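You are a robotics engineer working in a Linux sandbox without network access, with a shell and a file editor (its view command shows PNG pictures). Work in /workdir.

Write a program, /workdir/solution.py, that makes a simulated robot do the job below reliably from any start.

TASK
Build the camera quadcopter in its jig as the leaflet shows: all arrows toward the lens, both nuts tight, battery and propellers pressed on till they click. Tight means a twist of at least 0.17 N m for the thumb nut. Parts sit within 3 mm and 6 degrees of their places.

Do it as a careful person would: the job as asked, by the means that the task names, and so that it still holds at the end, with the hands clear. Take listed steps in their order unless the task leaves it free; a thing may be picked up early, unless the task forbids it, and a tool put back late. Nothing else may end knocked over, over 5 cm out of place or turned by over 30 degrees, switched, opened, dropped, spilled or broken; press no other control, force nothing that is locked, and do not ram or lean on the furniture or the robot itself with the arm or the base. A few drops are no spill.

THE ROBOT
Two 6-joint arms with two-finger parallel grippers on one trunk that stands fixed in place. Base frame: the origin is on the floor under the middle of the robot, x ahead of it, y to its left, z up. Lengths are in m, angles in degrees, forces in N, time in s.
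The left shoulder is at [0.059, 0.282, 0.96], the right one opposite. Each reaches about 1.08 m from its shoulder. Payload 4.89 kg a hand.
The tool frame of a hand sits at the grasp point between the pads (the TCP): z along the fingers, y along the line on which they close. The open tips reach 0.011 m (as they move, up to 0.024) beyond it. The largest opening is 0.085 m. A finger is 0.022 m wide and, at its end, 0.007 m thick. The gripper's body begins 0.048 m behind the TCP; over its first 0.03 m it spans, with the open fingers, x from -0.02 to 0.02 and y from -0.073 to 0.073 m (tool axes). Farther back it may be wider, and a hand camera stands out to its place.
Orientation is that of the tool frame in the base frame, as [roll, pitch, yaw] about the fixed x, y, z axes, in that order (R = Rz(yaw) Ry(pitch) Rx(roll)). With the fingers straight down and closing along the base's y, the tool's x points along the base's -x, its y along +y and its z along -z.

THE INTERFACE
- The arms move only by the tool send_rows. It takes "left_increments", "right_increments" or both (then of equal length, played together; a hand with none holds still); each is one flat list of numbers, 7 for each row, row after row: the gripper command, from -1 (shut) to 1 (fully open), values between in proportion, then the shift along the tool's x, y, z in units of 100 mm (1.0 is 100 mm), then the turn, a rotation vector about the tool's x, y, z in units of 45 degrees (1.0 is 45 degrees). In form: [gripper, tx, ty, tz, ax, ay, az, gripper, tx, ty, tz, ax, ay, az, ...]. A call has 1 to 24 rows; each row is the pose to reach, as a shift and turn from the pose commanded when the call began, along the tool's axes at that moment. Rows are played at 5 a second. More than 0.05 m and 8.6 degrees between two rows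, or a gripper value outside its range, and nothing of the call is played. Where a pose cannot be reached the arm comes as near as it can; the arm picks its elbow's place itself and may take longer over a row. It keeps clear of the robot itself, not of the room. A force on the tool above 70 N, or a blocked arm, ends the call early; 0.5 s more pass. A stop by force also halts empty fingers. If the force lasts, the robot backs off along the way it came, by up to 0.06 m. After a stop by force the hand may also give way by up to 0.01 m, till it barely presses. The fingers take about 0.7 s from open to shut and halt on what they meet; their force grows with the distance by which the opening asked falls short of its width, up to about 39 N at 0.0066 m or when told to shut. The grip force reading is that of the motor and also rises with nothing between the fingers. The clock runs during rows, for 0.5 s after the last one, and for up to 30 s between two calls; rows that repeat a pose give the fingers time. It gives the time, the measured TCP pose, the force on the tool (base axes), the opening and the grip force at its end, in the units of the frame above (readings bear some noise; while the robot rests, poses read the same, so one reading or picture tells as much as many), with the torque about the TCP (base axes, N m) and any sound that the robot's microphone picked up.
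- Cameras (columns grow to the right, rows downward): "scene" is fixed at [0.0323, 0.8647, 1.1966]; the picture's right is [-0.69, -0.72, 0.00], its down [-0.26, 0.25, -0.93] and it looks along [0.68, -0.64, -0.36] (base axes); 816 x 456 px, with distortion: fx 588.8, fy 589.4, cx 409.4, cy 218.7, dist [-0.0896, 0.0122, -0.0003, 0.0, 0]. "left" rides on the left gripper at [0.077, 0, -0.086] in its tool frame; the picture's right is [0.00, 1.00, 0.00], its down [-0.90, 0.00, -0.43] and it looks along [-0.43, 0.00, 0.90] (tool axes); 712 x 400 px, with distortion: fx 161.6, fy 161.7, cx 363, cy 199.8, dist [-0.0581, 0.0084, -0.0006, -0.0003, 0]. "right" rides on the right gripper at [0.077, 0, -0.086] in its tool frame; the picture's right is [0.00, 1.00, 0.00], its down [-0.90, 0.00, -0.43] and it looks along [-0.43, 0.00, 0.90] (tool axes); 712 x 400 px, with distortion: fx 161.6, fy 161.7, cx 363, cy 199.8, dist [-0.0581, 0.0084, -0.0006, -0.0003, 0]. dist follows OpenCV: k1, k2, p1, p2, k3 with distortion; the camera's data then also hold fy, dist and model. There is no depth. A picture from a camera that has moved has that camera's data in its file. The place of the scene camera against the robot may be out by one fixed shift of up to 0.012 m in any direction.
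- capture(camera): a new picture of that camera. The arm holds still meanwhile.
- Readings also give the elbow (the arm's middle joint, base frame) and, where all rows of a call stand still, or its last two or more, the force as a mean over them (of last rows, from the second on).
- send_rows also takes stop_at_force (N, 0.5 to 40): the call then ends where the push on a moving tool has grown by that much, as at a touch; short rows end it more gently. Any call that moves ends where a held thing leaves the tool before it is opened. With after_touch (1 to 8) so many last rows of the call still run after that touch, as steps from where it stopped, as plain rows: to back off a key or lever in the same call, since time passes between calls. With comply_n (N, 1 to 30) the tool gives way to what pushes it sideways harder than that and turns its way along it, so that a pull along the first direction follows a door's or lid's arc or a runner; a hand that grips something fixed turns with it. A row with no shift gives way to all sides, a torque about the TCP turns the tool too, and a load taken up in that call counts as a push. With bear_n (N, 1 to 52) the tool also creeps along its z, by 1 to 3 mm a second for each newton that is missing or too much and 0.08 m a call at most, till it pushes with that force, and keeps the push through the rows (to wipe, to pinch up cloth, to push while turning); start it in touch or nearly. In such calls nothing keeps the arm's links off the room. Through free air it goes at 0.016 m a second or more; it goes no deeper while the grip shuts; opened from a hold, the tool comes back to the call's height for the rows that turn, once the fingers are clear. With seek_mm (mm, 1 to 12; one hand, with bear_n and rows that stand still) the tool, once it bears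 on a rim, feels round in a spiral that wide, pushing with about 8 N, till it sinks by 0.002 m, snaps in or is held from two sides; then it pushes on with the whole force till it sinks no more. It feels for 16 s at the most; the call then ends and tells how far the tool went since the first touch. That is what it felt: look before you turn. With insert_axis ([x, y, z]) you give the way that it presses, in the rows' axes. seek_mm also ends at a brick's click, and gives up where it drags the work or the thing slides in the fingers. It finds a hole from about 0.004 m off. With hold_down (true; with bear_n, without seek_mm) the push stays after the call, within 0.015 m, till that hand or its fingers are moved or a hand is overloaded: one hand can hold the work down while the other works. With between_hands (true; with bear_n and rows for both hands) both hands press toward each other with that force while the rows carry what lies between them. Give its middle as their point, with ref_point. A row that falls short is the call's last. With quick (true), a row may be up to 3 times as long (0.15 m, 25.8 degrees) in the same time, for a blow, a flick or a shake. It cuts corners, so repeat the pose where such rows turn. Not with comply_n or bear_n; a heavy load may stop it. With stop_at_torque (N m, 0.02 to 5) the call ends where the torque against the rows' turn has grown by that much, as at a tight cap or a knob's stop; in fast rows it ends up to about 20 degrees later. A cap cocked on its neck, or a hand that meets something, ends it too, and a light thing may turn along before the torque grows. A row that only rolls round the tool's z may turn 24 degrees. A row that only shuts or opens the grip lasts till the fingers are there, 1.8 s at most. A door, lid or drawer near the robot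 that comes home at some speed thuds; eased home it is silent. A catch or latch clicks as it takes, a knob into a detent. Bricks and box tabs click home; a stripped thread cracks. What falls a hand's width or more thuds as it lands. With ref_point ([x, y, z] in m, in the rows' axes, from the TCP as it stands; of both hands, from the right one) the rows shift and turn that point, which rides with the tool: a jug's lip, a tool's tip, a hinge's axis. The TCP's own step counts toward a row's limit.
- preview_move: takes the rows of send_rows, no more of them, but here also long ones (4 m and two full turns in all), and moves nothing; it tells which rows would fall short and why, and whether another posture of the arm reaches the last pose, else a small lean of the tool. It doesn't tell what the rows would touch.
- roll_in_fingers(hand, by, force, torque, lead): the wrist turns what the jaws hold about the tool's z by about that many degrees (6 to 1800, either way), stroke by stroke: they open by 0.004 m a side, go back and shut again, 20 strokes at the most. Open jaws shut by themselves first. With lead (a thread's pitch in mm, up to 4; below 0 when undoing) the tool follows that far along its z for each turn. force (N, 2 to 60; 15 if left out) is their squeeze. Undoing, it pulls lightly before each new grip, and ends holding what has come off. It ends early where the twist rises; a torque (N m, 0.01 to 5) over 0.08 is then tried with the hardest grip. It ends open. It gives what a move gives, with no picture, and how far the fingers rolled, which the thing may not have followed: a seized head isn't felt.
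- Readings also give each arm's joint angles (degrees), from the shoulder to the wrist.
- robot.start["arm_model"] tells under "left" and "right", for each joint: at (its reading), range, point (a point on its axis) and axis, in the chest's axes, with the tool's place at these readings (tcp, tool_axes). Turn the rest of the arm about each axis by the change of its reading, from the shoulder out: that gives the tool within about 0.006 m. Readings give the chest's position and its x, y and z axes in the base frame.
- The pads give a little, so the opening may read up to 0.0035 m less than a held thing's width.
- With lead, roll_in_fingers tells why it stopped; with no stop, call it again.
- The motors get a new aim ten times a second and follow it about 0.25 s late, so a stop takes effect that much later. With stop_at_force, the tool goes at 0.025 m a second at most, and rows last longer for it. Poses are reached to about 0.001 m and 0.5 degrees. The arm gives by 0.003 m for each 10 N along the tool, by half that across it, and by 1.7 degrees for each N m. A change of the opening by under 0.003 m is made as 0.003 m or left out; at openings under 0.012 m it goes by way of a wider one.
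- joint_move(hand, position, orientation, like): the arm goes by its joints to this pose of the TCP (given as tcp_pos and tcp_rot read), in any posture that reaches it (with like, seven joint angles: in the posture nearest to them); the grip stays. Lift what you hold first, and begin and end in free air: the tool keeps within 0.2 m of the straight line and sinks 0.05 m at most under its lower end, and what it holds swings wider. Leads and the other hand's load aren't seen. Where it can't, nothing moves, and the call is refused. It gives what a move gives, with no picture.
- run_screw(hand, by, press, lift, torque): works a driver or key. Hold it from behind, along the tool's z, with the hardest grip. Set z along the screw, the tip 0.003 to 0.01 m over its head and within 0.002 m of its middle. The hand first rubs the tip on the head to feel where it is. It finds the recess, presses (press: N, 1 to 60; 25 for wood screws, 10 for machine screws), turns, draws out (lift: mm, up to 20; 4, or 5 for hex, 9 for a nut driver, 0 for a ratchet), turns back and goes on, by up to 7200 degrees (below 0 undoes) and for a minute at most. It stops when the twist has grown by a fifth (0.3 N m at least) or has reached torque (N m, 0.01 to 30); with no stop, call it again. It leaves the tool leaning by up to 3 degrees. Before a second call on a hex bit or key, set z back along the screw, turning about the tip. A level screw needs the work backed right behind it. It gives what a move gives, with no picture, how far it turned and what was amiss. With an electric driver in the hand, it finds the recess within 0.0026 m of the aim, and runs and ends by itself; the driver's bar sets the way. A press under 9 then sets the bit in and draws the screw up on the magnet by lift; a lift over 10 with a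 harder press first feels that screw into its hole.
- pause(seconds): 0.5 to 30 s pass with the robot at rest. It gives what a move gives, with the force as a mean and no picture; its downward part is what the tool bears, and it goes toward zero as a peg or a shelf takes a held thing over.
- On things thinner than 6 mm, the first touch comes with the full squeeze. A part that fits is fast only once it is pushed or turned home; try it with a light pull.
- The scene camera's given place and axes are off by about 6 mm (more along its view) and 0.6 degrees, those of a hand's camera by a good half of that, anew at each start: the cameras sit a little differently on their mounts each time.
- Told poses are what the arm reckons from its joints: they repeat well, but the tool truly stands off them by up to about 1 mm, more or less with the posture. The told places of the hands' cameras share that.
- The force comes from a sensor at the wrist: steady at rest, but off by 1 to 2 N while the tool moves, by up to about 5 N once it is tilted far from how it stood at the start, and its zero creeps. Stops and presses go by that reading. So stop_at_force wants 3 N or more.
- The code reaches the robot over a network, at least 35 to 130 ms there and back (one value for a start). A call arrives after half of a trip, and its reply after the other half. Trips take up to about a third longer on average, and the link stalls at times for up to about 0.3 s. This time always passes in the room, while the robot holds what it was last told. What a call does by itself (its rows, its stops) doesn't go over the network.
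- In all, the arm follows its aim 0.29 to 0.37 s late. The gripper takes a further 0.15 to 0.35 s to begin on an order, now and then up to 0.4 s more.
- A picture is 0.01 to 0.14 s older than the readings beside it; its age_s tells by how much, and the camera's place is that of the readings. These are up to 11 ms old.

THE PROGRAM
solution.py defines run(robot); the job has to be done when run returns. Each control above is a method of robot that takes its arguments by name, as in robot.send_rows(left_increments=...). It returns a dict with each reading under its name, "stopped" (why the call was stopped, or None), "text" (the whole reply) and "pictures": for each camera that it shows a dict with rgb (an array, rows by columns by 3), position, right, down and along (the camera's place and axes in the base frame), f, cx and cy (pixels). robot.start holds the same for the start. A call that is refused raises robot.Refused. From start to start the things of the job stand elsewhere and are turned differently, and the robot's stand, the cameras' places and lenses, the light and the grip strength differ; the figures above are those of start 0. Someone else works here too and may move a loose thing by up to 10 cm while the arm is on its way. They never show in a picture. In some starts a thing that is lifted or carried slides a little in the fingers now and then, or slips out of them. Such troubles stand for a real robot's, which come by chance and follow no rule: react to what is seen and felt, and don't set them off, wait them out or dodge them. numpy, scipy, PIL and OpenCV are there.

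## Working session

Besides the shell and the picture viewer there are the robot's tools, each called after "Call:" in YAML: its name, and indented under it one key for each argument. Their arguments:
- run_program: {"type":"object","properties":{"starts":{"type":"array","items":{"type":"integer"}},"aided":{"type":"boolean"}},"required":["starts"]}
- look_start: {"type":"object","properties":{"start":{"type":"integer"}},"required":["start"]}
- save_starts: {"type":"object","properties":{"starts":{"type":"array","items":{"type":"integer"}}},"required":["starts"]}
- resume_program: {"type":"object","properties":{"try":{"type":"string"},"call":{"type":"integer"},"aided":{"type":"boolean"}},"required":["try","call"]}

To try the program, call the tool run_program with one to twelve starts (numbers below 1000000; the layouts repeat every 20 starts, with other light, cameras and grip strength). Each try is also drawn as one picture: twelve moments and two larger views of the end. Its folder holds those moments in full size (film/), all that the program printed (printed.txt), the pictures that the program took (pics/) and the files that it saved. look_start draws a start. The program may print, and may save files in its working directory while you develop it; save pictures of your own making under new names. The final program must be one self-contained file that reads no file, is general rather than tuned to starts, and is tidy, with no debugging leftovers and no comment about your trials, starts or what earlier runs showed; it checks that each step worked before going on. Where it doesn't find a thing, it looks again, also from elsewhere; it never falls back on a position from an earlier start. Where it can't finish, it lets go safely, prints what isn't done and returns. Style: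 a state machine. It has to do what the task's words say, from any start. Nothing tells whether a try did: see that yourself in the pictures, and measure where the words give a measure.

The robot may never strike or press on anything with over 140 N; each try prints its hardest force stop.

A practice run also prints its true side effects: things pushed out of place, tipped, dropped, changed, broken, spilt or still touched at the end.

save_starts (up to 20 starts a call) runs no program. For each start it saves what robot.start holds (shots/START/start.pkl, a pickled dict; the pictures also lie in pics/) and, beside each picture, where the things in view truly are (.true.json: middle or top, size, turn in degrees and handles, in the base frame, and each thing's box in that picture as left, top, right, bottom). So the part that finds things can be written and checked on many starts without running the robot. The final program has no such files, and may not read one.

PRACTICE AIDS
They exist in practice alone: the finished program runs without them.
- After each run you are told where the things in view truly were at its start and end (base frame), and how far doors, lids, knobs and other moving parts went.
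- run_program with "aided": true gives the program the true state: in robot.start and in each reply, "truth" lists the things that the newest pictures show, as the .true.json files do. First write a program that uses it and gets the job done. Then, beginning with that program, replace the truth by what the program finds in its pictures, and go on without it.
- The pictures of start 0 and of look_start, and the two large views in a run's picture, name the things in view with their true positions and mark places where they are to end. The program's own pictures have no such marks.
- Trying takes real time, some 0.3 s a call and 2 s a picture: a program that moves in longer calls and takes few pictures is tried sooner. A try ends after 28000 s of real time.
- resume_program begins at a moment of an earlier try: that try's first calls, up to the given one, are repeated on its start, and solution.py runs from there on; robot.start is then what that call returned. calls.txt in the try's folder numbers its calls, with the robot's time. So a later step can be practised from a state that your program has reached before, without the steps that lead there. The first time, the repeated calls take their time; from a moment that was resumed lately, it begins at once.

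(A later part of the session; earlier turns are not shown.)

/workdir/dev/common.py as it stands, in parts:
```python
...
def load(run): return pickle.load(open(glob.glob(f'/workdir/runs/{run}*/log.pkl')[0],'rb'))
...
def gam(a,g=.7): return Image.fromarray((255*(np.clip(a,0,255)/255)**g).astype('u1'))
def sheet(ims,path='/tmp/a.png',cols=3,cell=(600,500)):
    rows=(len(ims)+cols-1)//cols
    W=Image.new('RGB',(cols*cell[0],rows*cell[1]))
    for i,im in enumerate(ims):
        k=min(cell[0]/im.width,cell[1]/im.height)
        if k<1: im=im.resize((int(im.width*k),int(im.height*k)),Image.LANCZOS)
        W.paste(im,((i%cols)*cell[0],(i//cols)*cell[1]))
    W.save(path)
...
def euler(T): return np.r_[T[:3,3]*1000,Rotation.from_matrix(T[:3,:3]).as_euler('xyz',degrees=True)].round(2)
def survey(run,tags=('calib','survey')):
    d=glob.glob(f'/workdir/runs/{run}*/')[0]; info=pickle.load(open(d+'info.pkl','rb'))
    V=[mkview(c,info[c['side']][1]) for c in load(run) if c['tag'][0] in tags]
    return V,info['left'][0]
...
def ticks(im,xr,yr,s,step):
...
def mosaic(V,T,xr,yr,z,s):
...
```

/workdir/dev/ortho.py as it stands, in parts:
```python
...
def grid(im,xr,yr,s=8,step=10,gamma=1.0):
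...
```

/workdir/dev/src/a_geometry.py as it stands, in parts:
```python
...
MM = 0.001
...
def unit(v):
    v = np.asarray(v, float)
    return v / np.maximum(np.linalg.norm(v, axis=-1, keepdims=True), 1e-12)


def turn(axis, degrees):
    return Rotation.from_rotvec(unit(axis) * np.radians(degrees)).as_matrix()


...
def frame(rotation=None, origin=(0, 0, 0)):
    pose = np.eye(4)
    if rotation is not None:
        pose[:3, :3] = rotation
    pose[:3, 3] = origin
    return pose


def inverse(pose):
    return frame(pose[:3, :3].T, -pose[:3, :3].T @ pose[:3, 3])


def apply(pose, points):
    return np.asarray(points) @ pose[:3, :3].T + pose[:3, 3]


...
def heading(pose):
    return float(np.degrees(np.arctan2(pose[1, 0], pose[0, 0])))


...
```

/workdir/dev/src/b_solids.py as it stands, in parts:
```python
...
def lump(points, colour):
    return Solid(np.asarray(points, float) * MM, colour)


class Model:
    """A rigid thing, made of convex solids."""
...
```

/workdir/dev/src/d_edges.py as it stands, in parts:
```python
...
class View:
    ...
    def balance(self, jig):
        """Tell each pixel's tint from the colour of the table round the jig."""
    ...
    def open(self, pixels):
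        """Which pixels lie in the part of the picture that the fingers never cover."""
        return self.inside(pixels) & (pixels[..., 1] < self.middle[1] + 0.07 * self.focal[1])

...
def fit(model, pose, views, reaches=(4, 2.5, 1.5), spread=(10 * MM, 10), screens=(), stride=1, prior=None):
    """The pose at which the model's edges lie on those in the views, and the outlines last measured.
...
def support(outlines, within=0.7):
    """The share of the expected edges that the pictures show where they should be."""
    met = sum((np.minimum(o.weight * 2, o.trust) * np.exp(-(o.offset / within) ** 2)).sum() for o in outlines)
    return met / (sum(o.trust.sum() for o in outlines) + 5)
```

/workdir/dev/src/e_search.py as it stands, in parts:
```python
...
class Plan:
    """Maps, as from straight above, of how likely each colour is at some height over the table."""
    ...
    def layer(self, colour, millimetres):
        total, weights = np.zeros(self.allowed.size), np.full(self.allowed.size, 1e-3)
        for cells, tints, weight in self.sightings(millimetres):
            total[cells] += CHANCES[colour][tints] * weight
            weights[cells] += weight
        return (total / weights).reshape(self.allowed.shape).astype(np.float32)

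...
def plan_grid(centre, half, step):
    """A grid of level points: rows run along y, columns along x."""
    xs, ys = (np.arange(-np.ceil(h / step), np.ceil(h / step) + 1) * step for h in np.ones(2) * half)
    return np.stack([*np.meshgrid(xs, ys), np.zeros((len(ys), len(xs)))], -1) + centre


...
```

Call:
run_program:
  starts: [40,41,42,43,44,45,46,47,48,49,50,51]

```text
start 40: the program ran to its end; ended at 86 s after 65 calls; force stops 0; side effects: none; picture: runs/007_start40/film.png
truly, at the start (base frame, m): motor arm middle [0.564, 0.206, 0.762], turned -89.0 degrees; motor arm middle [0.672, 0.632, 0.762], turned -78.0 degrees; motor arm middle [0.699, 0.506, 0.762], turned 14.0 degrees; motor arm middle [1.008, 0.491, 0.762], turned -77.0 degrees; clamp plate middle [0.726, -0.008, 0.757], turned -165.0 degrees; speed controller middle [0.817, -0.247, 0.744], turned -168.0 degrees; flight controller middle [0.724, -0.244, 0.744], turned -64.0 degrees; flight camera middle [0.638, 0.113, 0.751], turned 145.0 degrees; spacer sleeve middle [0.7, -0.238, 0.762], turned -23.0 degrees; spacer sleeve middle [0.94, -0.287, 0.753], turned -16.0 degrees; top deck middle [0.843, -0.102, 0.758], turned -78.0 degrees; green propeller middle [0.697, 0.338, 0.746], turned 8.0 degrees; orange propeller middle [0.625, 0.228, 0.746], turned -104.0 degrees; green propeller middle [0.799, 0.241, 0.752], turned -143.0 degrees; orange propeller middle [0.639, 0.378, 0.746], turned 2.0 degrees; thumb nut middle [0.614, 0.017, 0.747], turned -61.0 degrees
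truly, at the end (base frame, m): motor arm middle [0.564, 0.206, 0.762], turned -89.0 degrees; motor arm middle [0.672, 0.632, 0.762], turned -78.0 degrees; motor arm middle [0.699, 0.506, 0.762], turned 14.0 degrees; motor arm middle [1.008, 0.491, 0.762], turned -77.0 degrees; clamp plate middle [0.726, -0.008, 0.757], turned -165.0 degrees; speed controller middle [0.817, -0.247, 0.744], turned -168.0 degrees; flight controller middle [0.724, -0.244, 0.744], turned -64.0 degrees; flight camera middle [0.638, 0.113, 0.751], turned 145.0 degrees; spacer sleeve middle [0.7, -0.238, 0.762], turned -23.0 degrees; spacer sleeve middle [0.94, -0.287, 0.753], turned -16.0 degrees; top deck middle [0.843, -0.102, 0.758], turned -78.0 degrees; green propeller middle [0.697, 0.338, 0.746], turned 8.0 degrees; orange propeller middle [0.625, 0.228, 0.746], turned -104.0 degrees; green propeller middle [0.799, 0.241, 0.752], turned -143.0 degrees; orange propeller middle [0.639, 0.378, 0.746], turned 2.0 degrees; thumb nut middle [0.614, 0.017, 0.747], turned -61.0 degrees
right [779.59 149.94 740.43] 179.89 [ 1.13 -0.04 -3.77 -0.15  0.01 -0.41] 0.57
left [779.44 149.63 740.3 ] 179.93 [-1.59 -1.81  0.53 -0.47 -0.17 -0.04] 0.57
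real 78 cpu 6

start 41: the program ran to its end; ended at 79 s after 65 calls; force stops 0; side effects: none; picture: runs/007_start41/film.png
truly, at the start (base frame, m): motor arm middle [0.562, 0.028, 0.762], turned -100.0 degrees; motor arm middle [0.67, 0.208, 0.762], turned -54.0 degrees; motor arm middle [0.637, 0.346, 0.762], turned 47.0 degrees; motor arm middle [0.577, 0.472, 0.762], turned -130.0 degrees; clamp plate middle [0.857, -0.008, 0.756], turned -167.0 degrees; speed controller middle [0.739, -0.457, 0.744], turned -56.0 degrees; flight controller middle [0.69, -0.354, 0.744], turned 11.0 degrees; flight camera middle [0.618, -0.393, 0.751], turned 33.0 degrees; spacer sleeve middle [0.872, -0.329, 0.753], turned 40.0 degrees; spacer sleeve middle [0.969, -0.195, 0.753], turned -80.0 degrees; top deck middle [0.776, -0.212, 0.758], turned -90.0 degrees; green propeller middle [0.734, 0.332, 0.746], turned -103.0 degrees; orange propeller middle [0.859, 0.169, 0.746], turned -166.0 degrees; green propeller middle [0.91, 0.377, 0.746], turned -177.0 degrees; orange propeller middle [0.874, 0.443, 0.746], turned 142.0 degrees; thumb nut middle [0.553, -0.123, 0.747], turned 106.0 degrees
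truly, at the end (base frame, m): motor arm middle [0.562, 0.028, 0.762], turned -100.0 degrees; motor arm middle [0.67, 0.208, 0.762], turned -54.0 degrees; motor arm middle [0.637, 0.346, 0.762], turned 47.0 degrees; motor arm middle [0.577, 0.472, 0.762], turned -130.0 degrees; clamp plate middle [0.857, -0.008, 0.756], turned -167.0 degrees; speed controller middle [0.739, -0.457, 0.744], turned -56.0 degrees; flight controller middle [0.69, -0.354, 0.744], turned 11.0 degrees; flight camera middle [0.618, -0.393, 0.751], turned 33.0 degrees; spacer sleeve middle [0.872, -0.329, 0.753], turned 40.0 degrees; spacer sleeve middle [0.969, -0.195, 0.753], turned -80.0 degrees; top deck middle [0.776, -0.212, 0.758], turned -90.0 degrees; orange propeller middle [0.859, 0.169, 0.746], turned -166.0 degrees; green propeller middle [0.91, 0.377, 0.746], turned -177.0 degrees; orange propeller middle [0.874, 0.443, 0.746], turned 142.0 degrees; thumb nut middle [0.553, -0.123, 0.747], turned 106.0 degrees; thumb nut middle [0.729, -0.292, 0.747], turned 44.0 degrees
right [729.87  49.94 739.89] 179.84 [ 1.9   0.57  2.55 -0.04 -0.29 -0.32] 0.58
left [729.46  50.   740.45] 179.89 [ 1.14  1.68 -5.05 -0.23 -0.19  0.4 ] 0.56
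real 86 cpu 6

start 42: the program ran to its end; ended at 80 s after 66 calls; force stops 0; side effects: none; picture: runs/007_start42/film.png
truly, at the start (base frame, m): motor arm middle [0.569, 0.168, 0.762], turned 26.0 degrees; motor arm middle [0.608, 0.393, 0.762], turned -177.0 degrees; motor arm middle [0.5, 0.241, 0.762], turned -1.0 degrees; motor arm middle [0.471, 0.366, 0.762], turned -68.0 degrees; clamp plate middle [0.647, -0.445, 0.752], turned 135.0 degrees; speed controller middle [0.796, -0.32, 0.744], turned 67.0 degrees; flight controller middle [0.864, -0.381, 0.744], turned 71.0 degrees; flight camera middle [0.51, -0.082, 0.751], turned 7.0 degrees; spacer sleeve middle [0.781, -0.406, 0.753], turned -137.0 degrees; spacer sleeve middle [0.495, -0.226, 0.753], turned 71.0 degrees; top deck middle [0.668, -0.324, 0.758], turned -87.0 degrees; green propeller middle [0.62, 0.054, 0.752], turned 40.0 degrees; orange propeller middle [0.761, 0.254, 0.754], turned 37.0 degrees; green propeller middle [0.769, -0.005, 0.746], turned -111.0 degrees; orange propeller middle [0.692, -0.168, 0.746], turned 6.0 degrees; thumb nut middle [0.44, 0.016, 0.747], turned -97.0 degrees
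truly, at the end (base frame, m): motor arm middle [0.569, 0.168, 0.762], turned 26.0 degrees; clamp plate middle [0.647, -0.445, 0.752], turned 135.0 degrees; speed controller middle [0.796, -0.32, 0.744], turned 67.0 degrees; flight controller middle [0.864, -0.381, 0.744], turned 71.0 degrees; flight camera middle [0.51, -0.082, 0.751], turned 7.0 degrees; spacer sleeve middle [0.781, -0.406, 0.753], turned -137.0 degrees; spacer sleeve middle [0.495, -0.226, 0.753], turned 71.0 degrees; top deck middle [0.668, -0.324, 0.758], turned -87.0 degrees; green propeller middle [0.62, 0.054, 0.752], turned 40.0 degrees; orange propeller middle [0.761, 0.254, 0.754], turned 37.0 degrees; green propeller middle [0.769, -0.005, 0.746], turned -111.0 degrees; orange propeller middle [0.692, -0.168, 0.746], turned 6.0 degrees; thumb nut middle [0.44, 0.016, 0.747], turned -97.0 degrees; thumb nut middle [0.499, -0.515, 0.747], turned -161.0 degrees; yellow battery middle [0.483, -0.421, 0.751], turned -152.0 degrees; plate rest middle [0.665, -0.277, 0.746], turned -87.0 degrees
left [629.65 -50.02 739.84] -179.9 [-0.    3.11 -3.28 -0.17  0.1  -0.23] 0.61
right [629.58 -49.94 740.02] 179.95 [ 2.49  1.05  3.4  -0.06 -0.38 -0.13] 0.62
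real 84 cpu 6

start 43: the program ran to its end; ended at 81 s after 64 calls; force stops 0; side effects: none; picture: runs/007_start43/film.png
truly, at the start (base frame, m): motor arm middle [0.477, 0.213, 0.762], turned -159.0 degrees; motor arm middle [0.552, 0.305, 0.762], turned 18.0 degrees; motor arm middle [0.523, 0.376, 0.762], turned -6.0 degrees; motor arm middle [0.506, 0.526, 0.762], turned 64.0 degrees; clamp plate middle [0.462, 0.09, 0.757], turned 7.0 degrees; speed controller middle [0.726, -0.267, 0.744], turned 163.0 degrees; flight controller middle [0.466, 0.008, 0.744], turned -143.0 degrees; flight camera middle [0.588, -0.202, 0.751], turned 148.0 degrees; spacer sleeve middle [0.804, 0.068, 0.753], turned 165.0 degrees; spacer sleeve middle [0.416, -0.079, 0.753], turned -32.0 degrees; top deck middle [0.688, -0.133, 0.758], turned -85.0 degrees; green propeller middle [0.743, 0.485, 0.746], turned 119.0 degrees; orange propeller middle [0.59, 0.481, 0.746], turned -73.0 degrees; green propeller middle [0.685, 0.227, 0.746], turned 13.0 degrees; orange propeller middle [0.785, 0.249, 0.746], turned -87.0 degrees; thumb nut middle [0.64, -0.303, 0.747], turned 149.0 degrees
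truly, at the end (base frame, m): motor arm middle [0.477, 0.213, 0.762], turned -159.0 degrees; motor arm middle [0.552, 0.305, 0.762], turned 18.0 degrees; motor arm middle [0.523, 0.376, 0.762], turned -6.0 degrees; clamp plate middle [0.462, 0.09, 0.757], turned 7.0 degrees; speed controller middle [0.726, -0.267, 0.744], turned 163.0 degrees; flight controller middle [0.466, 0.008, 0.744], turned -143.0 degrees; flight camera middle [0.588, -0.202, 0.751], turned 148.0 degrees; spacer sleeve middle [0.804, 0.068, 0.753], turned 165.0 degrees; spacer sleeve middle [0.416, -0.079, 0.753], turned -32.0 degrees; top deck middle [0.688, -0.133, 0.758], turned -85.0 degrees; green propeller middle [0.743, 0.485, 0.746], turned 119.0 degrees; orange propeller middle [0.59, 0.481, 0.746], turned -73.0 degrees; green propeller middle [0.685, 0.227, 0.746], turned 13.0 degrees; orange propeller middle [0.785, 0.249, 0.746], turned -87.0 degrees; thumb nut middle [0.64, -0.303, 0.747], turned 149.0 degrees; thumb nut middle [0.534, -0.046, 0.747], turned 40.0 degrees
right [629.66  99.7  739.58] 179.88 [-1.08  1.71  1.12 -0.19 -0.41  0.14] 0.59
left [629.37  99.78 740.36] -179.92 [-0.53 -5.33  0.02 -0.24  0.18 -0.48] 0.58
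real 87 cpu 6

start 44: the program ran to its end; ended at 86 s after 65 calls; force stops 0; side effects: none; picture: runs/007_start44/film.png
truly, at the start (base frame, m): motor arm middle [0.63, 0.109, 0.762], turned 89.0 degrees; motor arm middle [0.698, 0.296, 0.762], turned -117.0 degrees; motor arm middle [0.623, 0.403, 0.762], turned 1.0 degrees; motor arm middle [0.643, 0.513, 0.762], turned 133.0 degrees; clamp plate middle [0.757, -0.026, 0.763], turned -49.0 degrees; speed controller middle [0.939, -0.288, 0.744], turned -100.0 degrees; flight controller middle [0.864, -0.239, 0.744], turned 95.0 degrees; flight camera middle [0.916, 0.076, 0.751], turned -4.0 degrees; spacer sleeve middle [0.71, -0.251, 0.753], turned -7.0 degrees; spacer sleeve middle [0.607, -0.281, 0.753], turned -85.0 degrees; top deck middle [0.822, -0.145, 0.758], turned -86.0 degrees; green propeller middle [0.851, 0.508, 0.746], turned 18.0 degrees; orange propeller middle [0.652, 0.198, 0.747], turned 10.0 degrees; green propeller middle [0.912, 0.385, 0.746], turned 73.0 degrees; orange propeller middle [0.865, 0.222, 0.746], turned 12.0 degrees; thumb nut middle [0.671, -0.268, 0.747], turned -113.0 degrees
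truly, at the end (base frame, m): motor arm middle [0.63, 0.109, 0.762], turned 89.0 degrees; motor arm middle [0.698, 0.296, 0.762], turned -117.0 degrees; motor arm middle [0.623, 0.403, 0.762], turned 1.0 degrees; motor arm middle [0.643, 0.513, 0.762], turned 133.0 degrees; clamp plate middle [0.757, -0.026, 0.763], turned -49.0 degrees; speed controller middle [0.939, -0.288, 0.744], turned -100.0 degrees; flight controller middle [0.864, -0.239, 0.744], turned 95.0 degrees; flight camera middle [0.916, 0.076, 0.751], turned -4.0 degrees; spacer sleeve middle [0.71, -0.251, 0.753], turned -7.0 degrees; spacer sleeve middle [0.607, -0.281, 0.753], turned -85.0 degrees; top deck middle [0.822, -0.145, 0.758], turned -86.0 degrees; green propeller middle [0.851, 0.508, 0.746], turned 18.0 degrees; orange propeller middle [0.652, 0.198, 0.747], turned 10.0 degrees; green propeller middle [0.912, 0.385, 0.746], turned 73.0 degrees; orange propeller middle [0.865, 0.222, 0.746], turned 12.0 degrees; thumb nut middle [0.671, -0.268, 0.747], turned -113.0 degrees
right [778.99 100.49 740.79] 179.74 [ 0.8   1.97  2.28 -0.11 -0.08 -0.01] 0.57
left [779.28  99.88 740.24] 179.95 [ 1.17  1.44  1.12 -0.09  0.    0.4 ] 0.54
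real 88 cpu 6

start 45: the program ran to its end; ended at 76 s after 63 calls; force stops 0; side effects: none; picture: runs/007_start45/film.png
truly, at the start (base frame, m): motor arm middle [0.66, 0.301, 0.762], turned 5.0 degrees; motor arm middle [0.62, 0.401, 0.762], turned -169.0 degrees; motor arm middle [0.708, 0.224, 0.762], turned -3.0 degrees; motor arm middle [0.639, 0.569, 0.762], turned -41.0 degrees; clamp plate middle [0.861, -0.064, 0.765], turned -43.0 degrees; speed controller middle [0.642, 0.014, 0.744], turned 31.0 degrees; flight controller middle [0.788, -0.251, 0.744], turned -140.0 degrees; flight camera middle [0.708, -0.065, 0.751], turned -51.0 degrees; spacer sleeve middle [0.769, -0.31, 0.753], turned -49.0 degrees; spacer sleeve middle [0.704, -0.021, 0.753], turned 162.0 degrees; top deck middle [0.827, -0.171, 0.758], turned -92.0 degrees; green propeller middle [0.943, 0.443, 0.746], turned 8.0 degrees; orange propeller middle [0.769, 0.542, 0.746], turned 35.0 degrees; green propeller middle [0.793, 0.324, 0.754], turned -161.0 degrees; orange propeller middle [0.713, 0.41, 0.746], turned 88.0 degrees; thumb nut middle [0.668, -0.4, 0.747], turned 49.0 degrees
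truly, at the end (base frame, m): motor arm middle [0.66, 0.301, 0.762], turned 5.0 degrees; motor arm middle [0.62, 0.401, 0.762], turned -169.0 degrees; motor arm middle [0.708, 0.224, 0.762], turned -3.0 degrees; motor arm middle [0.639, 0.569, 0.762], turned -41.0 degrees; clamp plate middle [0.861, -0.064, 0.765], turned -43.0 degrees; speed controller middle [0.642, 0.014, 0.744], turned 31.0 degrees; flight controller middle [0.788, -0.251, 0.744], turned -140.0 degrees; flight camera middle [0.708, -0.065, 0.751], turned -51.0 degrees; spacer sleeve middle [0.769, -0.31, 0.753], turned -49.0 degrees; spacer sleeve middle [0.704, -0.021, 0.753], turned 162.0 degrees; top deck middle [0.827, -0.171, 0.758], turned -92.0 degrees; green propeller middle [0.943, 0.443, 0.746], turned 8.0 degrees; orange propeller middle [0.769, 0.542, 0.746], turned 35.0 degrees; green propeller middle [0.793, 0.324, 0.754], turned -161.0 degrees; orange propeller middle [0.713, 0.41, 0.746], turned 88.0 degrees; thumb nut middle [0.668, -0.4, 0.747], turned 49.0 degrees
right [779.84  99.92 739.89] 179.97 [ 1.    3.14 -1.87 -0.18 -0.04 -0.08] 0.58
left [780.48 100.4  739.75] -179.97 [-1.07 -1.99 -3.49 -0.19  0.07  0.27] 0.59
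real 74 cpu 6

start 46: the program ran to its end; ended at 76 s after 63 calls; force stops 0; side effects: none; picture: runs/007_start46/film.png
truly, at the start (base frame, m): motor arm middle [0.857, 0.037, 0.762], turned 82.0 degrees; motor arm middle [0.67, 0.248, 0.762], turned -13.0 degrees; motor arm middle [0.648, 0.114, 0.762], turned -169.0 degrees; motor arm middle [0.799, 0.451, 0.762], turned 163.0 degrees; clamp plate middle [0.759, -0.344, 0.752], turned -90.0 degrees; speed controller middle [0.653, -0.471, 0.744], turned 136.0 degrees; flight controller middle [0.54, -0.147, 0.744], turned -64.0 degrees; flight camera middle [0.607, -0.032, 0.751], turned 41.0 degrees; spacer sleeve middle [0.504, -0.36, 0.753], turned -78.0 degrees; spacer sleeve middle [0.763, -0.177, 0.757], turned -117.0 degrees; top deck middle [0.76, -0.259, 0.758], turned -84.0 degrees; green propeller middle [0.684, 0.407, 0.746], turned -97.0 degrees; orange propeller middle [0.57, 0.44, 0.746], turned -13.0 degrees; green propeller middle [0.905, 0.287, 0.746], turned -144.0 degrees; orange propeller middle [0.716, 0.186, 0.748], turned 167.0 degrees; thumb nut middle [0.67, -0.495, 0.751], turned 13.0 degrees
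truly, at the end (base frame, m): motor arm middle [0.857, 0.037, 0.762], turned 82.0 degrees; motor arm middle [0.67, 0.248, 0.762], turned -13.0 degrees; motor arm middle [0.799, 0.451, 0.762], turned 163.0 degrees; clamp plate middle [0.759, -0.344, 0.752], turned -90.0 degrees; speed controller middle [0.653, -0.471, 0.744], turned 136.0 degrees; spacer sleeve middle [0.504, -0.36, 0.753], turned -78.0 degrees; spacer sleeve middle [0.763, -0.177, 0.757], turned -117.0 degrees; top deck middle [0.76, -0.259, 0.758], turned -84.0 degrees; green propeller middle [0.684, 0.407, 0.746], turned -97.0 degrees; orange propeller middle [0.57, 0.44, 0.746], turned -13.0 degrees; green propeller middle [0.905, 0.287, 0.746], turned -144.0 degrees; orange propeller middle [0.716, 0.186, 0.748], turned 167.0 degrees; thumb nut middle [0.67, -0.495, 0.751], turned 13.0 degrees; yellow battery middle [0.581, -0.389, 0.751], turned -139.0 degrees; plate rest middle [0.754, -0.213, 0.746], turned -84.0 degrees; hardware board middle [0.61, -0.265, 0.748], turned -90.0 degrees
left [7.2983e+02 3.8000e-01 7.4033e+02] -179.95 [-1.73  0.95 -3.13 -0.01  0.34  0.11] 0.6
right [7.2967e+02 2.0000e-02 7.4003e+02] -179.94 [-1.09 -1.8  -2.47  0.41  0.28  0.04] 0.63
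real 75 cpu 5

start 47: the program ran to its end; ended at 90 s after 66 calls; force stops 0; side effects: none; picture: runs/007_start47/film.png
truly, at the start (base frame, m): motor arm middle [0.708, 0.069, 0.762], turned -81.0 degrees; motor arm middle [0.739, 0.236, 0.762], turned 4.0 degrees; motor arm middle [0.744, 0.345, 0.762], turned -12.0 degrees; motor arm middle [0.7, 0.457, 0.762], turned -170.0 degrees; clamp plate middle [0.853, -0.405, 0.758], turned -125.0 degrees; speed controller middle [0.794, -0.396, 0.744], turned 90.0 degrees; flight controller middle [0.984, -0.36, 0.744], turned -72.0 degrees; flight camera middle [0.695, -0.141, 0.751], turned 8.0 degrees; spacer sleeve middle [0.644, -0.263, 0.761], turned 86.0 degrees; spacer sleeve middle [0.804, -0.068, 0.759], turned -117.0 degrees; top deck middle [0.851, -0.25, 0.758], turned -103.0 degrees; green propeller middle [1.002, 0.378, 0.746], turned 48.0 degrees; orange propeller middle [0.774, 0.162, 0.746], turned 4.0 degrees; green propeller middle [0.843, 0.165, 0.747], turned -92.0 degrees; orange propeller middle [0.956, 0.12, 0.746], turned 69.0 degrees; thumb nut middle [0.665, -0.029, 0.747], turned -15.0 degrees
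truly, at the end (base frame, m): motor arm middle [0.708, 0.069, 0.762], turned -81.0 degrees; motor arm middle [0.739, 0.236, 0.762], turned 4.0 degrees; motor arm middle [0.744, 0.345, 0.762], turned -12.0 degrees; motor arm middle [0.7, 0.457, 0.762], turned -170.0 degrees; clamp plate middle [0.853, -0.405, 0.758], turned -125.0 degrees; speed controller middle [0.794, -0.396, 0.744], turned 90.0 degrees; flight controller middle [0.984, -0.36, 0.744], turned -72.0 degrees; flight camera middle [0.695, -0.141, 0.751], turned 8.0 degrees; spacer sleeve middle [0.644, -0.263, 0.761], turned 86.0 degrees; spacer sleeve middle [0.804, -0.068, 0.759], turned -117.0 degrees; top deck middle [0.851, -0.25, 0.758], turned -103.0 degrees; green propeller middle [1.002, 0.378, 0.746], turned 48.0 degrees; orange propeller middle [0.774, 0.162, 0.746], turned 4.0 degrees; green propeller middle [0.843, 0.165, 0.747], turned -92.0 degrees; orange propeller middle [0.956, 0.12, 0.746], turned 69.0 degrees; thumb nut middle [0.665, -0.029, 0.747], turned -15.0 degrees
right [8.2970e+02 3.1000e-01 7.3994e+02] 179.83 [ 0.18  0.62  4.94 -0.21 -0.21 -0.07] 0.58
left [829.21  -1.11 739.52] -179.92 [-3.87  2.21 -8.88 -0.05  0.58 -0.43] 0.61
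real 81 cpu 6

start 48: the program ran to its end; ended at 82 s after 65 calls; force stops 0; side effects: none; picture: runs/007_start48/film.png
truly, at the start (base frame, m): motor arm middle [0.648, 0.296, 0.762], turned -76.0 degrees; motor arm middle [0.545, 0.284, 0.762], turned 4.0 degrees; motor arm middle [0.583, 0.426, 0.762], turned 88.0 degrees; motor arm middle [0.507, 0.128, 0.762], turned 112.0 degrees; clamp plate middle [0.479, -0.088, 0.752], turned -176.0 degrees; speed controller middle [0.811, 0.09, 0.744], turned 64.0 degrees; flight controller middle [0.814, -0.282, 0.744], turned 107.0 degrees; flight camera middle [0.865, -0.066, 0.751], turned 166.0 degrees; spacer sleeve middle [0.474, 0.043, 0.753], turned 117.0 degrees; spacer sleeve middle [0.648, -0.22, 0.753], turned 57.0 degrees; top deck middle [0.714, -0.149, 0.758], turned -92.0 degrees; green propeller middle [0.82, 0.464, 0.754], turned -20.0 degrees; orange propeller middle [0.822, 0.23, 0.746], turned 172.0 degrees; green propeller middle [0.817, 0.303, 0.753], turned 173.0 degrees; orange propeller middle [0.81, 0.562, 0.746], turned 45.0 degrees; thumb nut middle [0.647, -0.286, 0.747], turned -100.0 degrees
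truly, at the end (base frame, m): motor arm middle [0.648, 0.296, 0.762], turned -76.0 degrees; motor arm middle [0.545, 0.284, 0.762], turned 4.0 degrees; motor arm middle [0.583, 0.426, 0.762], turned 88.0 degrees; speed controller middle [0.811, 0.09, 0.744], turned 64.0 degrees; flight controller middle [0.814, -0.282, 0.744], turned 107.0 degrees; flight camera middle [0.865, -0.066, 0.751], turned 166.0 degrees; spacer sleeve middle [0.648, -0.22, 0.753], turned 57.0 degrees; top deck middle [0.714, -0.149, 0.758], turned -92.0 degrees; green propeller middle [0.82, 0.464, 0.754], turned -20.0 degrees; orange propeller middle [0.822, 0.23, 0.746], turned 172.0 degrees; green propeller middle [0.817, 0.303, 0.753], turned 173.0 degrees; orange propeller middle [0.81, 0.562, 0.746], turned 45.0 degrees; thumb nut middle [0.647, -0.286, 0.747], turned -100.0 degrees; yellow battery middle [0.753, -0.309, 0.751], turned 175.0 degrees; propeller board middle [0.796, 0.384, 0.747], turned -106.0 degrees; leaflet middle [1.005, 0.138, 0.873], turned -88.0 degrees
right [679.82 100.04 739.71] -179.99 [-0.48  0.72 -1.89  0.    0.14  0.06] 0.61
left [680.2  99.6 740.5] 179.82 [-0.21  2.45 -0.51 -0.33 -0.38 -0.11] 0.58
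real 87 cpu 6

start 49: the program ran to its end; ended at 78 s after 63 calls; force stops 0; side effects: none; picture: runs/007_start49/film.png
truly, at the start (base frame, m): motor arm middle [0.466, 0.006, 0.762], turned 95.0 degrees; motor arm middle [0.567, 0.218, 0.762], turned -175.0 degrees; motor arm middle [0.685, 0.39, 0.762], turned 21.0 degrees; motor arm middle [0.553, 0.319, 0.762], turned -4.0 degrees; clamp plate middle [0.711, -0.429, 0.752], turned -30.0 degrees; speed controller middle [0.855, -0.323, 0.744], turned -84.0 degrees; flight controller middle [0.498, -0.206, 0.744], turned -85.0 degrees; flight camera middle [0.612, 0.14, 0.751], turned -155.0 degrees; spacer sleeve middle [0.69, -0.212, 0.757], turned 31.0 degrees; spacer sleeve middle [0.768, -0.133, 0.753], turned -94.0 degrees; top deck middle [0.676, -0.312, 0.758], turned -90.0 degrees; green propeller middle [0.816, 0.271, 0.746], turned 69.0 degrees; orange propeller middle [0.592, 0.026, 0.752], turned 31.0 degrees; green propeller middle [0.743, 0.03, 0.748], turned -121.0 degrees; orange propeller middle [0.467, 0.27, 0.746], turned 179.0 degrees; thumb nut middle [0.552, -0.292, 0.751], turned -27.0 degrees
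truly, at the end (base frame, m): motor arm middle [0.466, 0.006, 0.762], turned 95.0 degrees; motor arm middle [0.567, 0.218, 0.762], turned -175.0 degrees; motor arm middle [0.685, 0.39, 0.762], turned 21.0 degrees; motor arm middle [0.553, 0.319, 0.762], turned -4.0 degrees; clamp plate middle [0.711, -0.429, 0.752], turned -30.0 degrees; speed controller middle [0.855, -0.323, 0.744], turned -84.0 degrees; flight controller middle [0.498, -0.206, 0.744], turned -85.0 degrees; flight camera middle [0.612, 0.14, 0.751], turned -155.0 degrees; spacer sleeve middle [0.69, -0.212, 0.757], turned 31.0 degrees; spacer sleeve middle [0.768, -0.133, 0.753], turned -94.0 degrees; top deck middle [0.676, -0.312, 0.758], turned -90.0 degrees; green propeller middle [0.816, 0.271, 0.746], turned 69.0 degrees; orange propeller middle [0.592, 0.026, 0.752], turned 31.0 degrees; green propeller middle [0.743, 0.03, 0.748], turned -121.0 degrees; orange propeller middle [0.467, 0.27, 0.746], turned 179.0 degrees; thumb nut middle [0.552, -0.292, 0.751], turned -27.0 degrees
left [629.51 -49.8  739.03] -179.86 [ 1.35 -1.66 -2.96 -0.02 -0.14 -0.09] 0.57
right [630.66 -50.53 740.  ] 179.83 [ 0.08  2.43 -2.2   0.09  0.2  -0.01] 0.59
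real 84 cpu 5

start 50: the program ran to its end; ended at 82 s after 64 calls; force stops 0; side effects: none; picture: runs/007_start50/film.png
truly, at the start (base frame, m): motor arm middle [0.521, 0.035, 0.762], turned 12.0 degrees; motor arm middle [0.547, 0.287, 0.762], turned 28.0 degrees; motor arm middle [0.529, 0.412, 0.762], turned 7.0 degrees; motor arm middle [0.65, 0.486, 0.762], turned 75.0 degrees; clamp plate middle [0.737, -0.273, 0.752], turned 18.0 degrees; speed controller middle [0.567, -0.366, 0.744], turned -32.0 degrees; flight controller middle [0.889, -0.179, 0.744], turned -69.0 degrees; flight camera middle [0.547, 0.195, 0.751], turned -169.0 degrees; spacer sleeve middle [0.561, -0.35, 0.762], turned 22.0 degrees; spacer sleeve middle [0.626, -0.053, 0.753], turned -84.0 degrees; top deck middle [0.726, -0.162, 0.758], turned -90.0 degrees; green propeller middle [0.764, 0.534, 0.746], turned 107.0 degrees; orange propeller middle [0.689, 0.209, 0.748], turned -164.0 degrees; green propeller middle [0.797, 0.349, 0.749], turned 10.0 degrees; orange propeller middle [0.727, -0.024, 0.749], turned 107.0 degrees; thumb nut middle [0.502, -0.047, 0.747], turned 142.0 degrees
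truly, at the end (base frame, m): motor arm middle [0.521, 0.035, 0.762], turned 12.0 degrees; motor arm middle [0.547, 0.287, 0.762], turned 28.0 degrees; motor arm middle [0.529, 0.412, 0.762], turned 7.0 degrees; motor arm middle [0.65, 0.486, 0.762], turned 75.0 degrees; clamp plate middle [0.737, -0.273, 0.752], turned 18.0 degrees; speed controller middle [0.567, -0.366, 0.744], turned -32.0 degrees; flight controller middle [0.889, -0.179, 0.744], turned -69.0 degrees; flight camera middle [0.547, 0.195, 0.751], turned -169.0 degrees; spacer sleeve middle [0.561, -0.35, 0.762], turned 22.0 degrees; spacer sleeve middle [0.626, -0.053, 0.753], turned -84.0 degrees; top deck middle [0.726, -0.162, 0.758], turned -90.0 degrees; green propeller middle [0.764, 0.534, 0.746], turned 107.0 degrees; orange propeller middle [0.689, 0.209, 0.748], turned -164.0 degrees; green propeller middle [0.797, 0.349, 0.749], turned 10.0 degrees; orange propeller middle [0.727, -0.024, 0.749], turned 107.0 degrees; thumb nut middle [0.502, -0.047, 0.747], turned 142.0 degrees
right [678.85 100.76 740.47] -179.69 [ 1.08 -0.09  0.76 -0.31 -0.16 -0.06] 0.57
left [679.5  100.7  739.99] 179.88 [ 3.66  2.97  3.89 -0.46 -0.06  0.18] 0.56
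real 87 cpu 6

start 51: the program ran to its end; ended at 76 s after 63 calls; force stops 0; side effects: none; picture: runs/007_start51/film.png
truly, at the start (base frame, m): motor arm middle [0.675, 0.07, 0.762], turned -106.0 degrees; motor arm middle [0.686, 0.175, 0.762], turned -1.0 degrees; motor arm middle [0.664, 0.389, 0.762], turned -154.0 degrees; motor arm middle [0.952, 0.424, 0.762], turned -115.0 degrees; clamp plate middle [0.836, -0.498, 0.752], turned -98.0 degrees; speed controller middle [0.614, -0.418, 0.744], turned -82.0 degrees; flight controller middle [0.803, -0.372, 0.744], turned -2.0 degrees; flight camera middle [0.93, -0.372, 0.751], turned 62.0 degrees; spacer sleeve middle [0.718, -0.502, 0.753], turned -55.0 degrees; spacer sleeve middle [0.765, -0.158, 0.75], turned -47.0 degrees; top deck middle [0.819, -0.299, 0.758], turned -90.0 degrees; green propeller middle [0.81, 0.243, 0.754], turned -49.0 degrees; orange propeller middle [0.663, 0.289, 0.746], turned -32.0 degrees; green propeller middle [0.921, -0.052, 0.746], turned 91.0 degrees; orange propeller middle [0.8, 0.06, 0.748], turned 129.0 degrees; thumb nut middle [0.616, -0.349, 0.755], turned 118.0 degrees
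truly, at the end (base frame, m): motor arm middle [0.675, 0.07, 0.762], turned -106.0 degrees; motor arm middle [0.686, 0.175, 0.762], turned -1.0 degrees; motor arm middle [0.664, 0.389, 0.762], turned -154.0 degrees; motor arm middle [0.952, 0.424, 0.762], turned -115.0 degrees; clamp plate middle [0.836, -0.498, 0.752], turned -98.0 degrees; flight controller middle [0.803, -0.372, 0.744], turned -2.0 degrees; flight camera middle [0.93, -0.372, 0.751], turned 62.0 degrees; top deck middle [0.819, -0.299, 0.758], turned -90.0 degrees; green propeller middle [0.81, 0.243, 0.754], turned -49.0 degrees; orange propeller middle [0.663, 0.289, 0.746], turned -32.0 degrees; green propeller middle [0.921, -0.052, 0.746], turned 91.0 degrees; orange propeller middle [0.8, 0.06, 0.748], turned 129.0 degrees; yellow battery middle [0.598, -0.499, 0.751], turned -62.0 degrees; plate rest middle [0.818, -0.252, 0.746], turned -90.0 degrees; leaflet middle [1.097, -0.126, 0.873], turned -99.0 degrees
left [779.03 -50.31 739.05] 179.94 [-3.18 -3.29  0.91  0.07  0.09 -0.04] 0.57
right [779.11 -50.17 739.34] -179.85 [ 3.75  1.19 -2.27 -0.56  0.09 -0.21] 0.59
real 81 cpu 5
```

```bash
cd /workdir; grep -h -o '"name": "leaflet"[^}]*' -r shots runs/*/pics 2>/dev/null | head -3; cat > /tmp/l.py <<'E'
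import sys; sys.path[:0]=['/workdir/dev']
from labels import *
ims=[]
for s in (48,51,44,49):
    V,J=survey(f'007_start{s}')
    T=frame(origin=J[:3,3])@frame(turn(Z,90))
    ims.append(ticks(gam(mosaic(V,T,(-640,640),(-420,260),0,.75)),(-640,640),(-420,260),.75,100))
sheet(ims,cols=2,cell=(960,510))
E
python /tmp/l.py; python - <<'E'
import json
print(json.load(open('/workdir/shots/8/pics/000_scene.true.json'))['things'][0])
E
```

```text
{'name': 'motor arm', 'centre': [0.648, 0.296, 0.762], 'size': [0.113, 0.032, 0.044], 'yaw': -76.0, 'tilt': 0, 'foot_top_z': [0.74, 0.784], 'box': [353, 181, 395, 207]}
```

View /tmp/a.png

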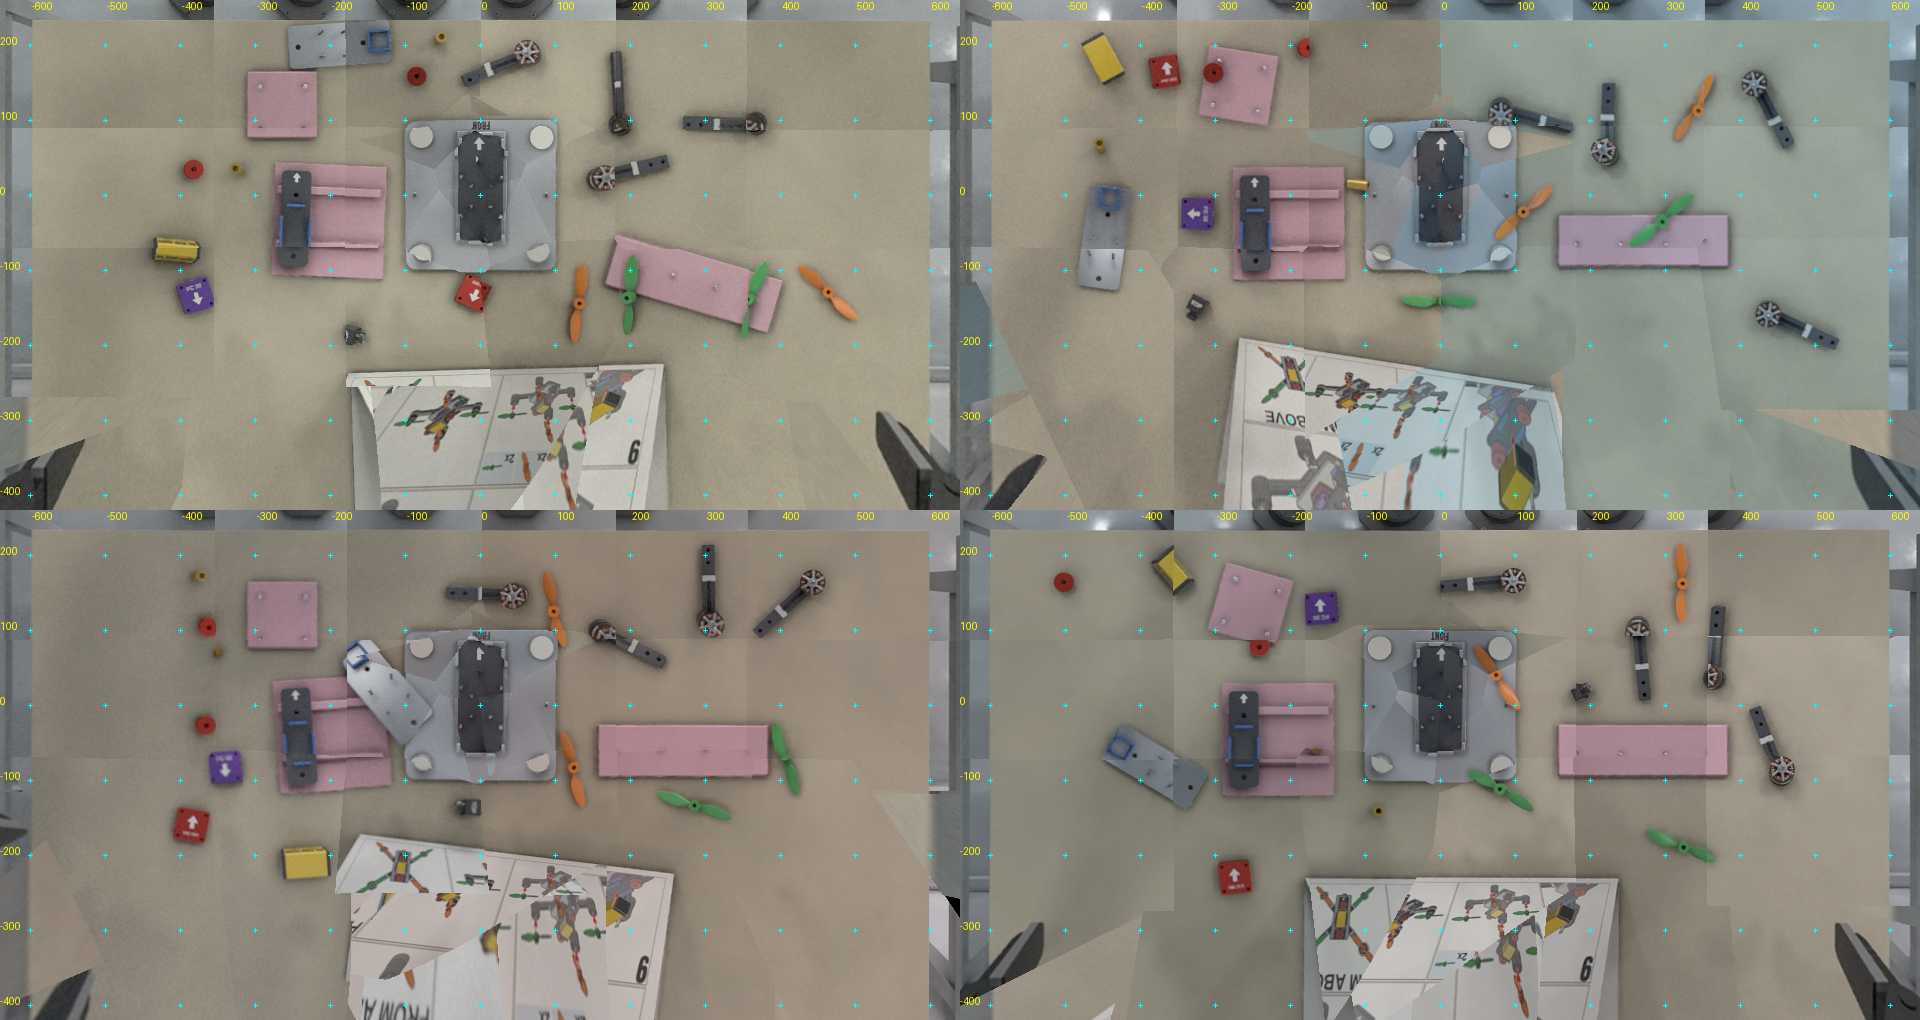

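```bash
cd /workdir; cat > /tmp/l.py <<'E'
import sys; sys.path[:0]=['/workdir/dev']
from labels import *
from e_search import *
def leaflet_model(back=97,half=208):
    sheet = lump([(x, y, z) for y in (-half, half) for x, z in ((0, 0), (-back, 266), (-190, 0))], "white")
    slope=np.array([-back,0,266.])
    sheet.rims = np.array([np.r_[0, y * MM, 0, Y, np.zeros(6)] for y in range(-204, 205, 6)]+[np.r_[(slope*s+(0,y,0))*MM,unit(slope),np.zeros(6)] for y in(-half,half) for s in np.arange(.02,.6,.02)])
    return Model([sheet])
def find_leaflet(views,jig):
    plan=Plan(views,apply(jig,(-0.25,0,0)),(0.15,0.5),5*MM)
    white=plan.layer("white",0)
    patch=plan_grid(np.zeros(3),(0.12,0.24),plan.step)
    best=(-1,None)
    for yaw in range(-24,25,2):
        rotation=turn(Z,heading(jig)+yaw)
        x,y=np.moveaxis(patch@rotation,-1,0)[:2]
        sheet=(x<0)&(x>-0.02)&(abs(y)<0.208)
        round_it=(x<0.02)&(x>-0.02)&(abs(y)<0.235)&~sheet
        match=cv2.filter2D(white,-1,(sheet/sheet.sum()-round_it/round_it.sum()).astype(np.float32),borderType=cv2.BORDER_CONSTANT)
        if match.max()>best[0]: best=match.max(),frame(rotation,plan.grid.reshape(-1,3)[match.argmax()])
    return best
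for s in range(40,60):
    V,J=survey(f'00{7 if s<52 else 6}_start{s}'); [v.balance(J) for v in V]
    m,T=find_leaflet(V,J); r=[]
    W=[v for v in V if np.linalg.norm((v.eye-T[:3,3])[:2])<.35]
    for back in(80,88,97,106):
        U,o=fit(leaflet_model(back),T,W,(6,4,2),((.01,.01,.0001),(.01,.01,3))); r.append(round(support(o),2))
    print(s,round(m,2),euler(inverse(J)@T)[[0,1,5]],euler(inverse(J)@U)[[0,1,5]],r)
E
python /tmp/l.py
```

```text
40 0.66 [-175.02   15.09   -4.  ] [-174.97   17.88   -4.26] [np.float64(0.38), np.float64(0.38), np.float64(0.39), np.float64(0.4)]
41 0.63 [-219.95  -24.94    4.  ] [-221.06  -26.13    2.99] [np.float64(0.33), np.float64(0.33), np.float64(0.33), np.float64(0.34)]
42 0.75 [-219.99    4.95   -4.  ] [-221.07    1.59   -3.67] [np.float64(0.63), np.float64(0.63), np.float64(0.65), np.float64(0.65)]
43 0.66 [-235.01  -10.02   -8.  ] [-235.89  -11.1    -7.26] [np.float64(0.31), np.float64(0.31), np.float64(0.32), np.float64(0.33)]
44 0.7 [-199.95  -54.96   -8.  ] [-198.65  -49.67   -6.76] [np.float64(0.46), np.float64(0.46), np.float64(0.47), np.float64(0.47)]
45 0.65 [-235.      9.99   18.  ] [-233.92    3.04   17.66] [np.float64(0.31), np.float64(0.32), np.float64(0.31), np.float64(0.32)]
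46 0.67 [-185.02  -25.06   -2.  ] [-184.81  -24.48   -2.01] [np.float64(0.4), np.float64(0.4), np.float64(0.41), np.float64(0.43)]
47 0.68 [-175.12  -85.11   -2.  ] [-177.34  -89.8    -2.21] [np.float64(0.36), np.float64(0.37), np.float64(0.37), np.float64(0.38)]
48 0.67 [-229.89  -34.94    2.  ] [-229.98  -35.11    1.95] [np.float64(0.3), np.float64(0.3), np.float64(0.31), np.float64(0.31)]
49 0.69 [-230.06  -25.05    0.  ] [-231.32  -26.3    -0.21] [np.float64(0.27), np.float64(0.27), np.float64(0.25), np.float64(0.22)]
50 0.7 [-169.98   -9.83   -8.  ] [-171.     -9.68   -6.95] [np.float64(0.41), np.float64(0.41), np.float64(0.42), np.float64(0.43)]
51 0.67 [-225.06   55.03  -10.  ] [-223.76   61.19   -8.89] [np.float64(0.32), np.float64(0.32), np.float64(0.33), np.float64(0.33)]
52 0.69 [-229.98   14.97   12.  ] [-230.58   10.03   10.92] [np.float64(0.22), np.float64(0.22), np.float64(0.22), np.float64(0.23)]
53 0.6 [-235.02  -30.01    8.  ] [-238.15  -33.3     8.4 ] [np.float64(0.27), np.float64(0.28), np.float64(0.3), np.float64(0.33)]
54 0.64 [-209.92  -34.91    8.  ] [-208.97  -35.79    8.81] [np.float64(0.2), np.float64(0.2), np.float64(0.21), np.float64(0.21)]
55 0.66 [-234.96  -29.98    4.  ] [-233.57  -30.71    4.62] [np.float64(0.26), np.float64(0.26), np.float64(0.26), np.float64(0.27)]
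56 0.7 [-229.74   74.93    2.  ] [-230.9    81.37    2.2 ] [np.float64(0.32), np.float64(0.33), np.float64(0.31), np.float64(0.34)]
57 0.75 [-204.93  -14.79    6.  ] [-205.43  -16.27    5.03] [np.float64(0.5), np.float64(0.5), np.float64(0.51), np.float64(0.51)]
58 0.8 [-235.01   10.01   -6.  ] [-233.95   14.02   -5.97] [np.float64(0.5), np.float64(0.5), np.float64(0.51), np.float64(0.51)]
59 0.76 [-215.  -15.    6.] [-214.57  -13.04    5.39] [np.float64(0.37), np.float64(0.37), np.float64(0.38), np.float64(0.39)]
```

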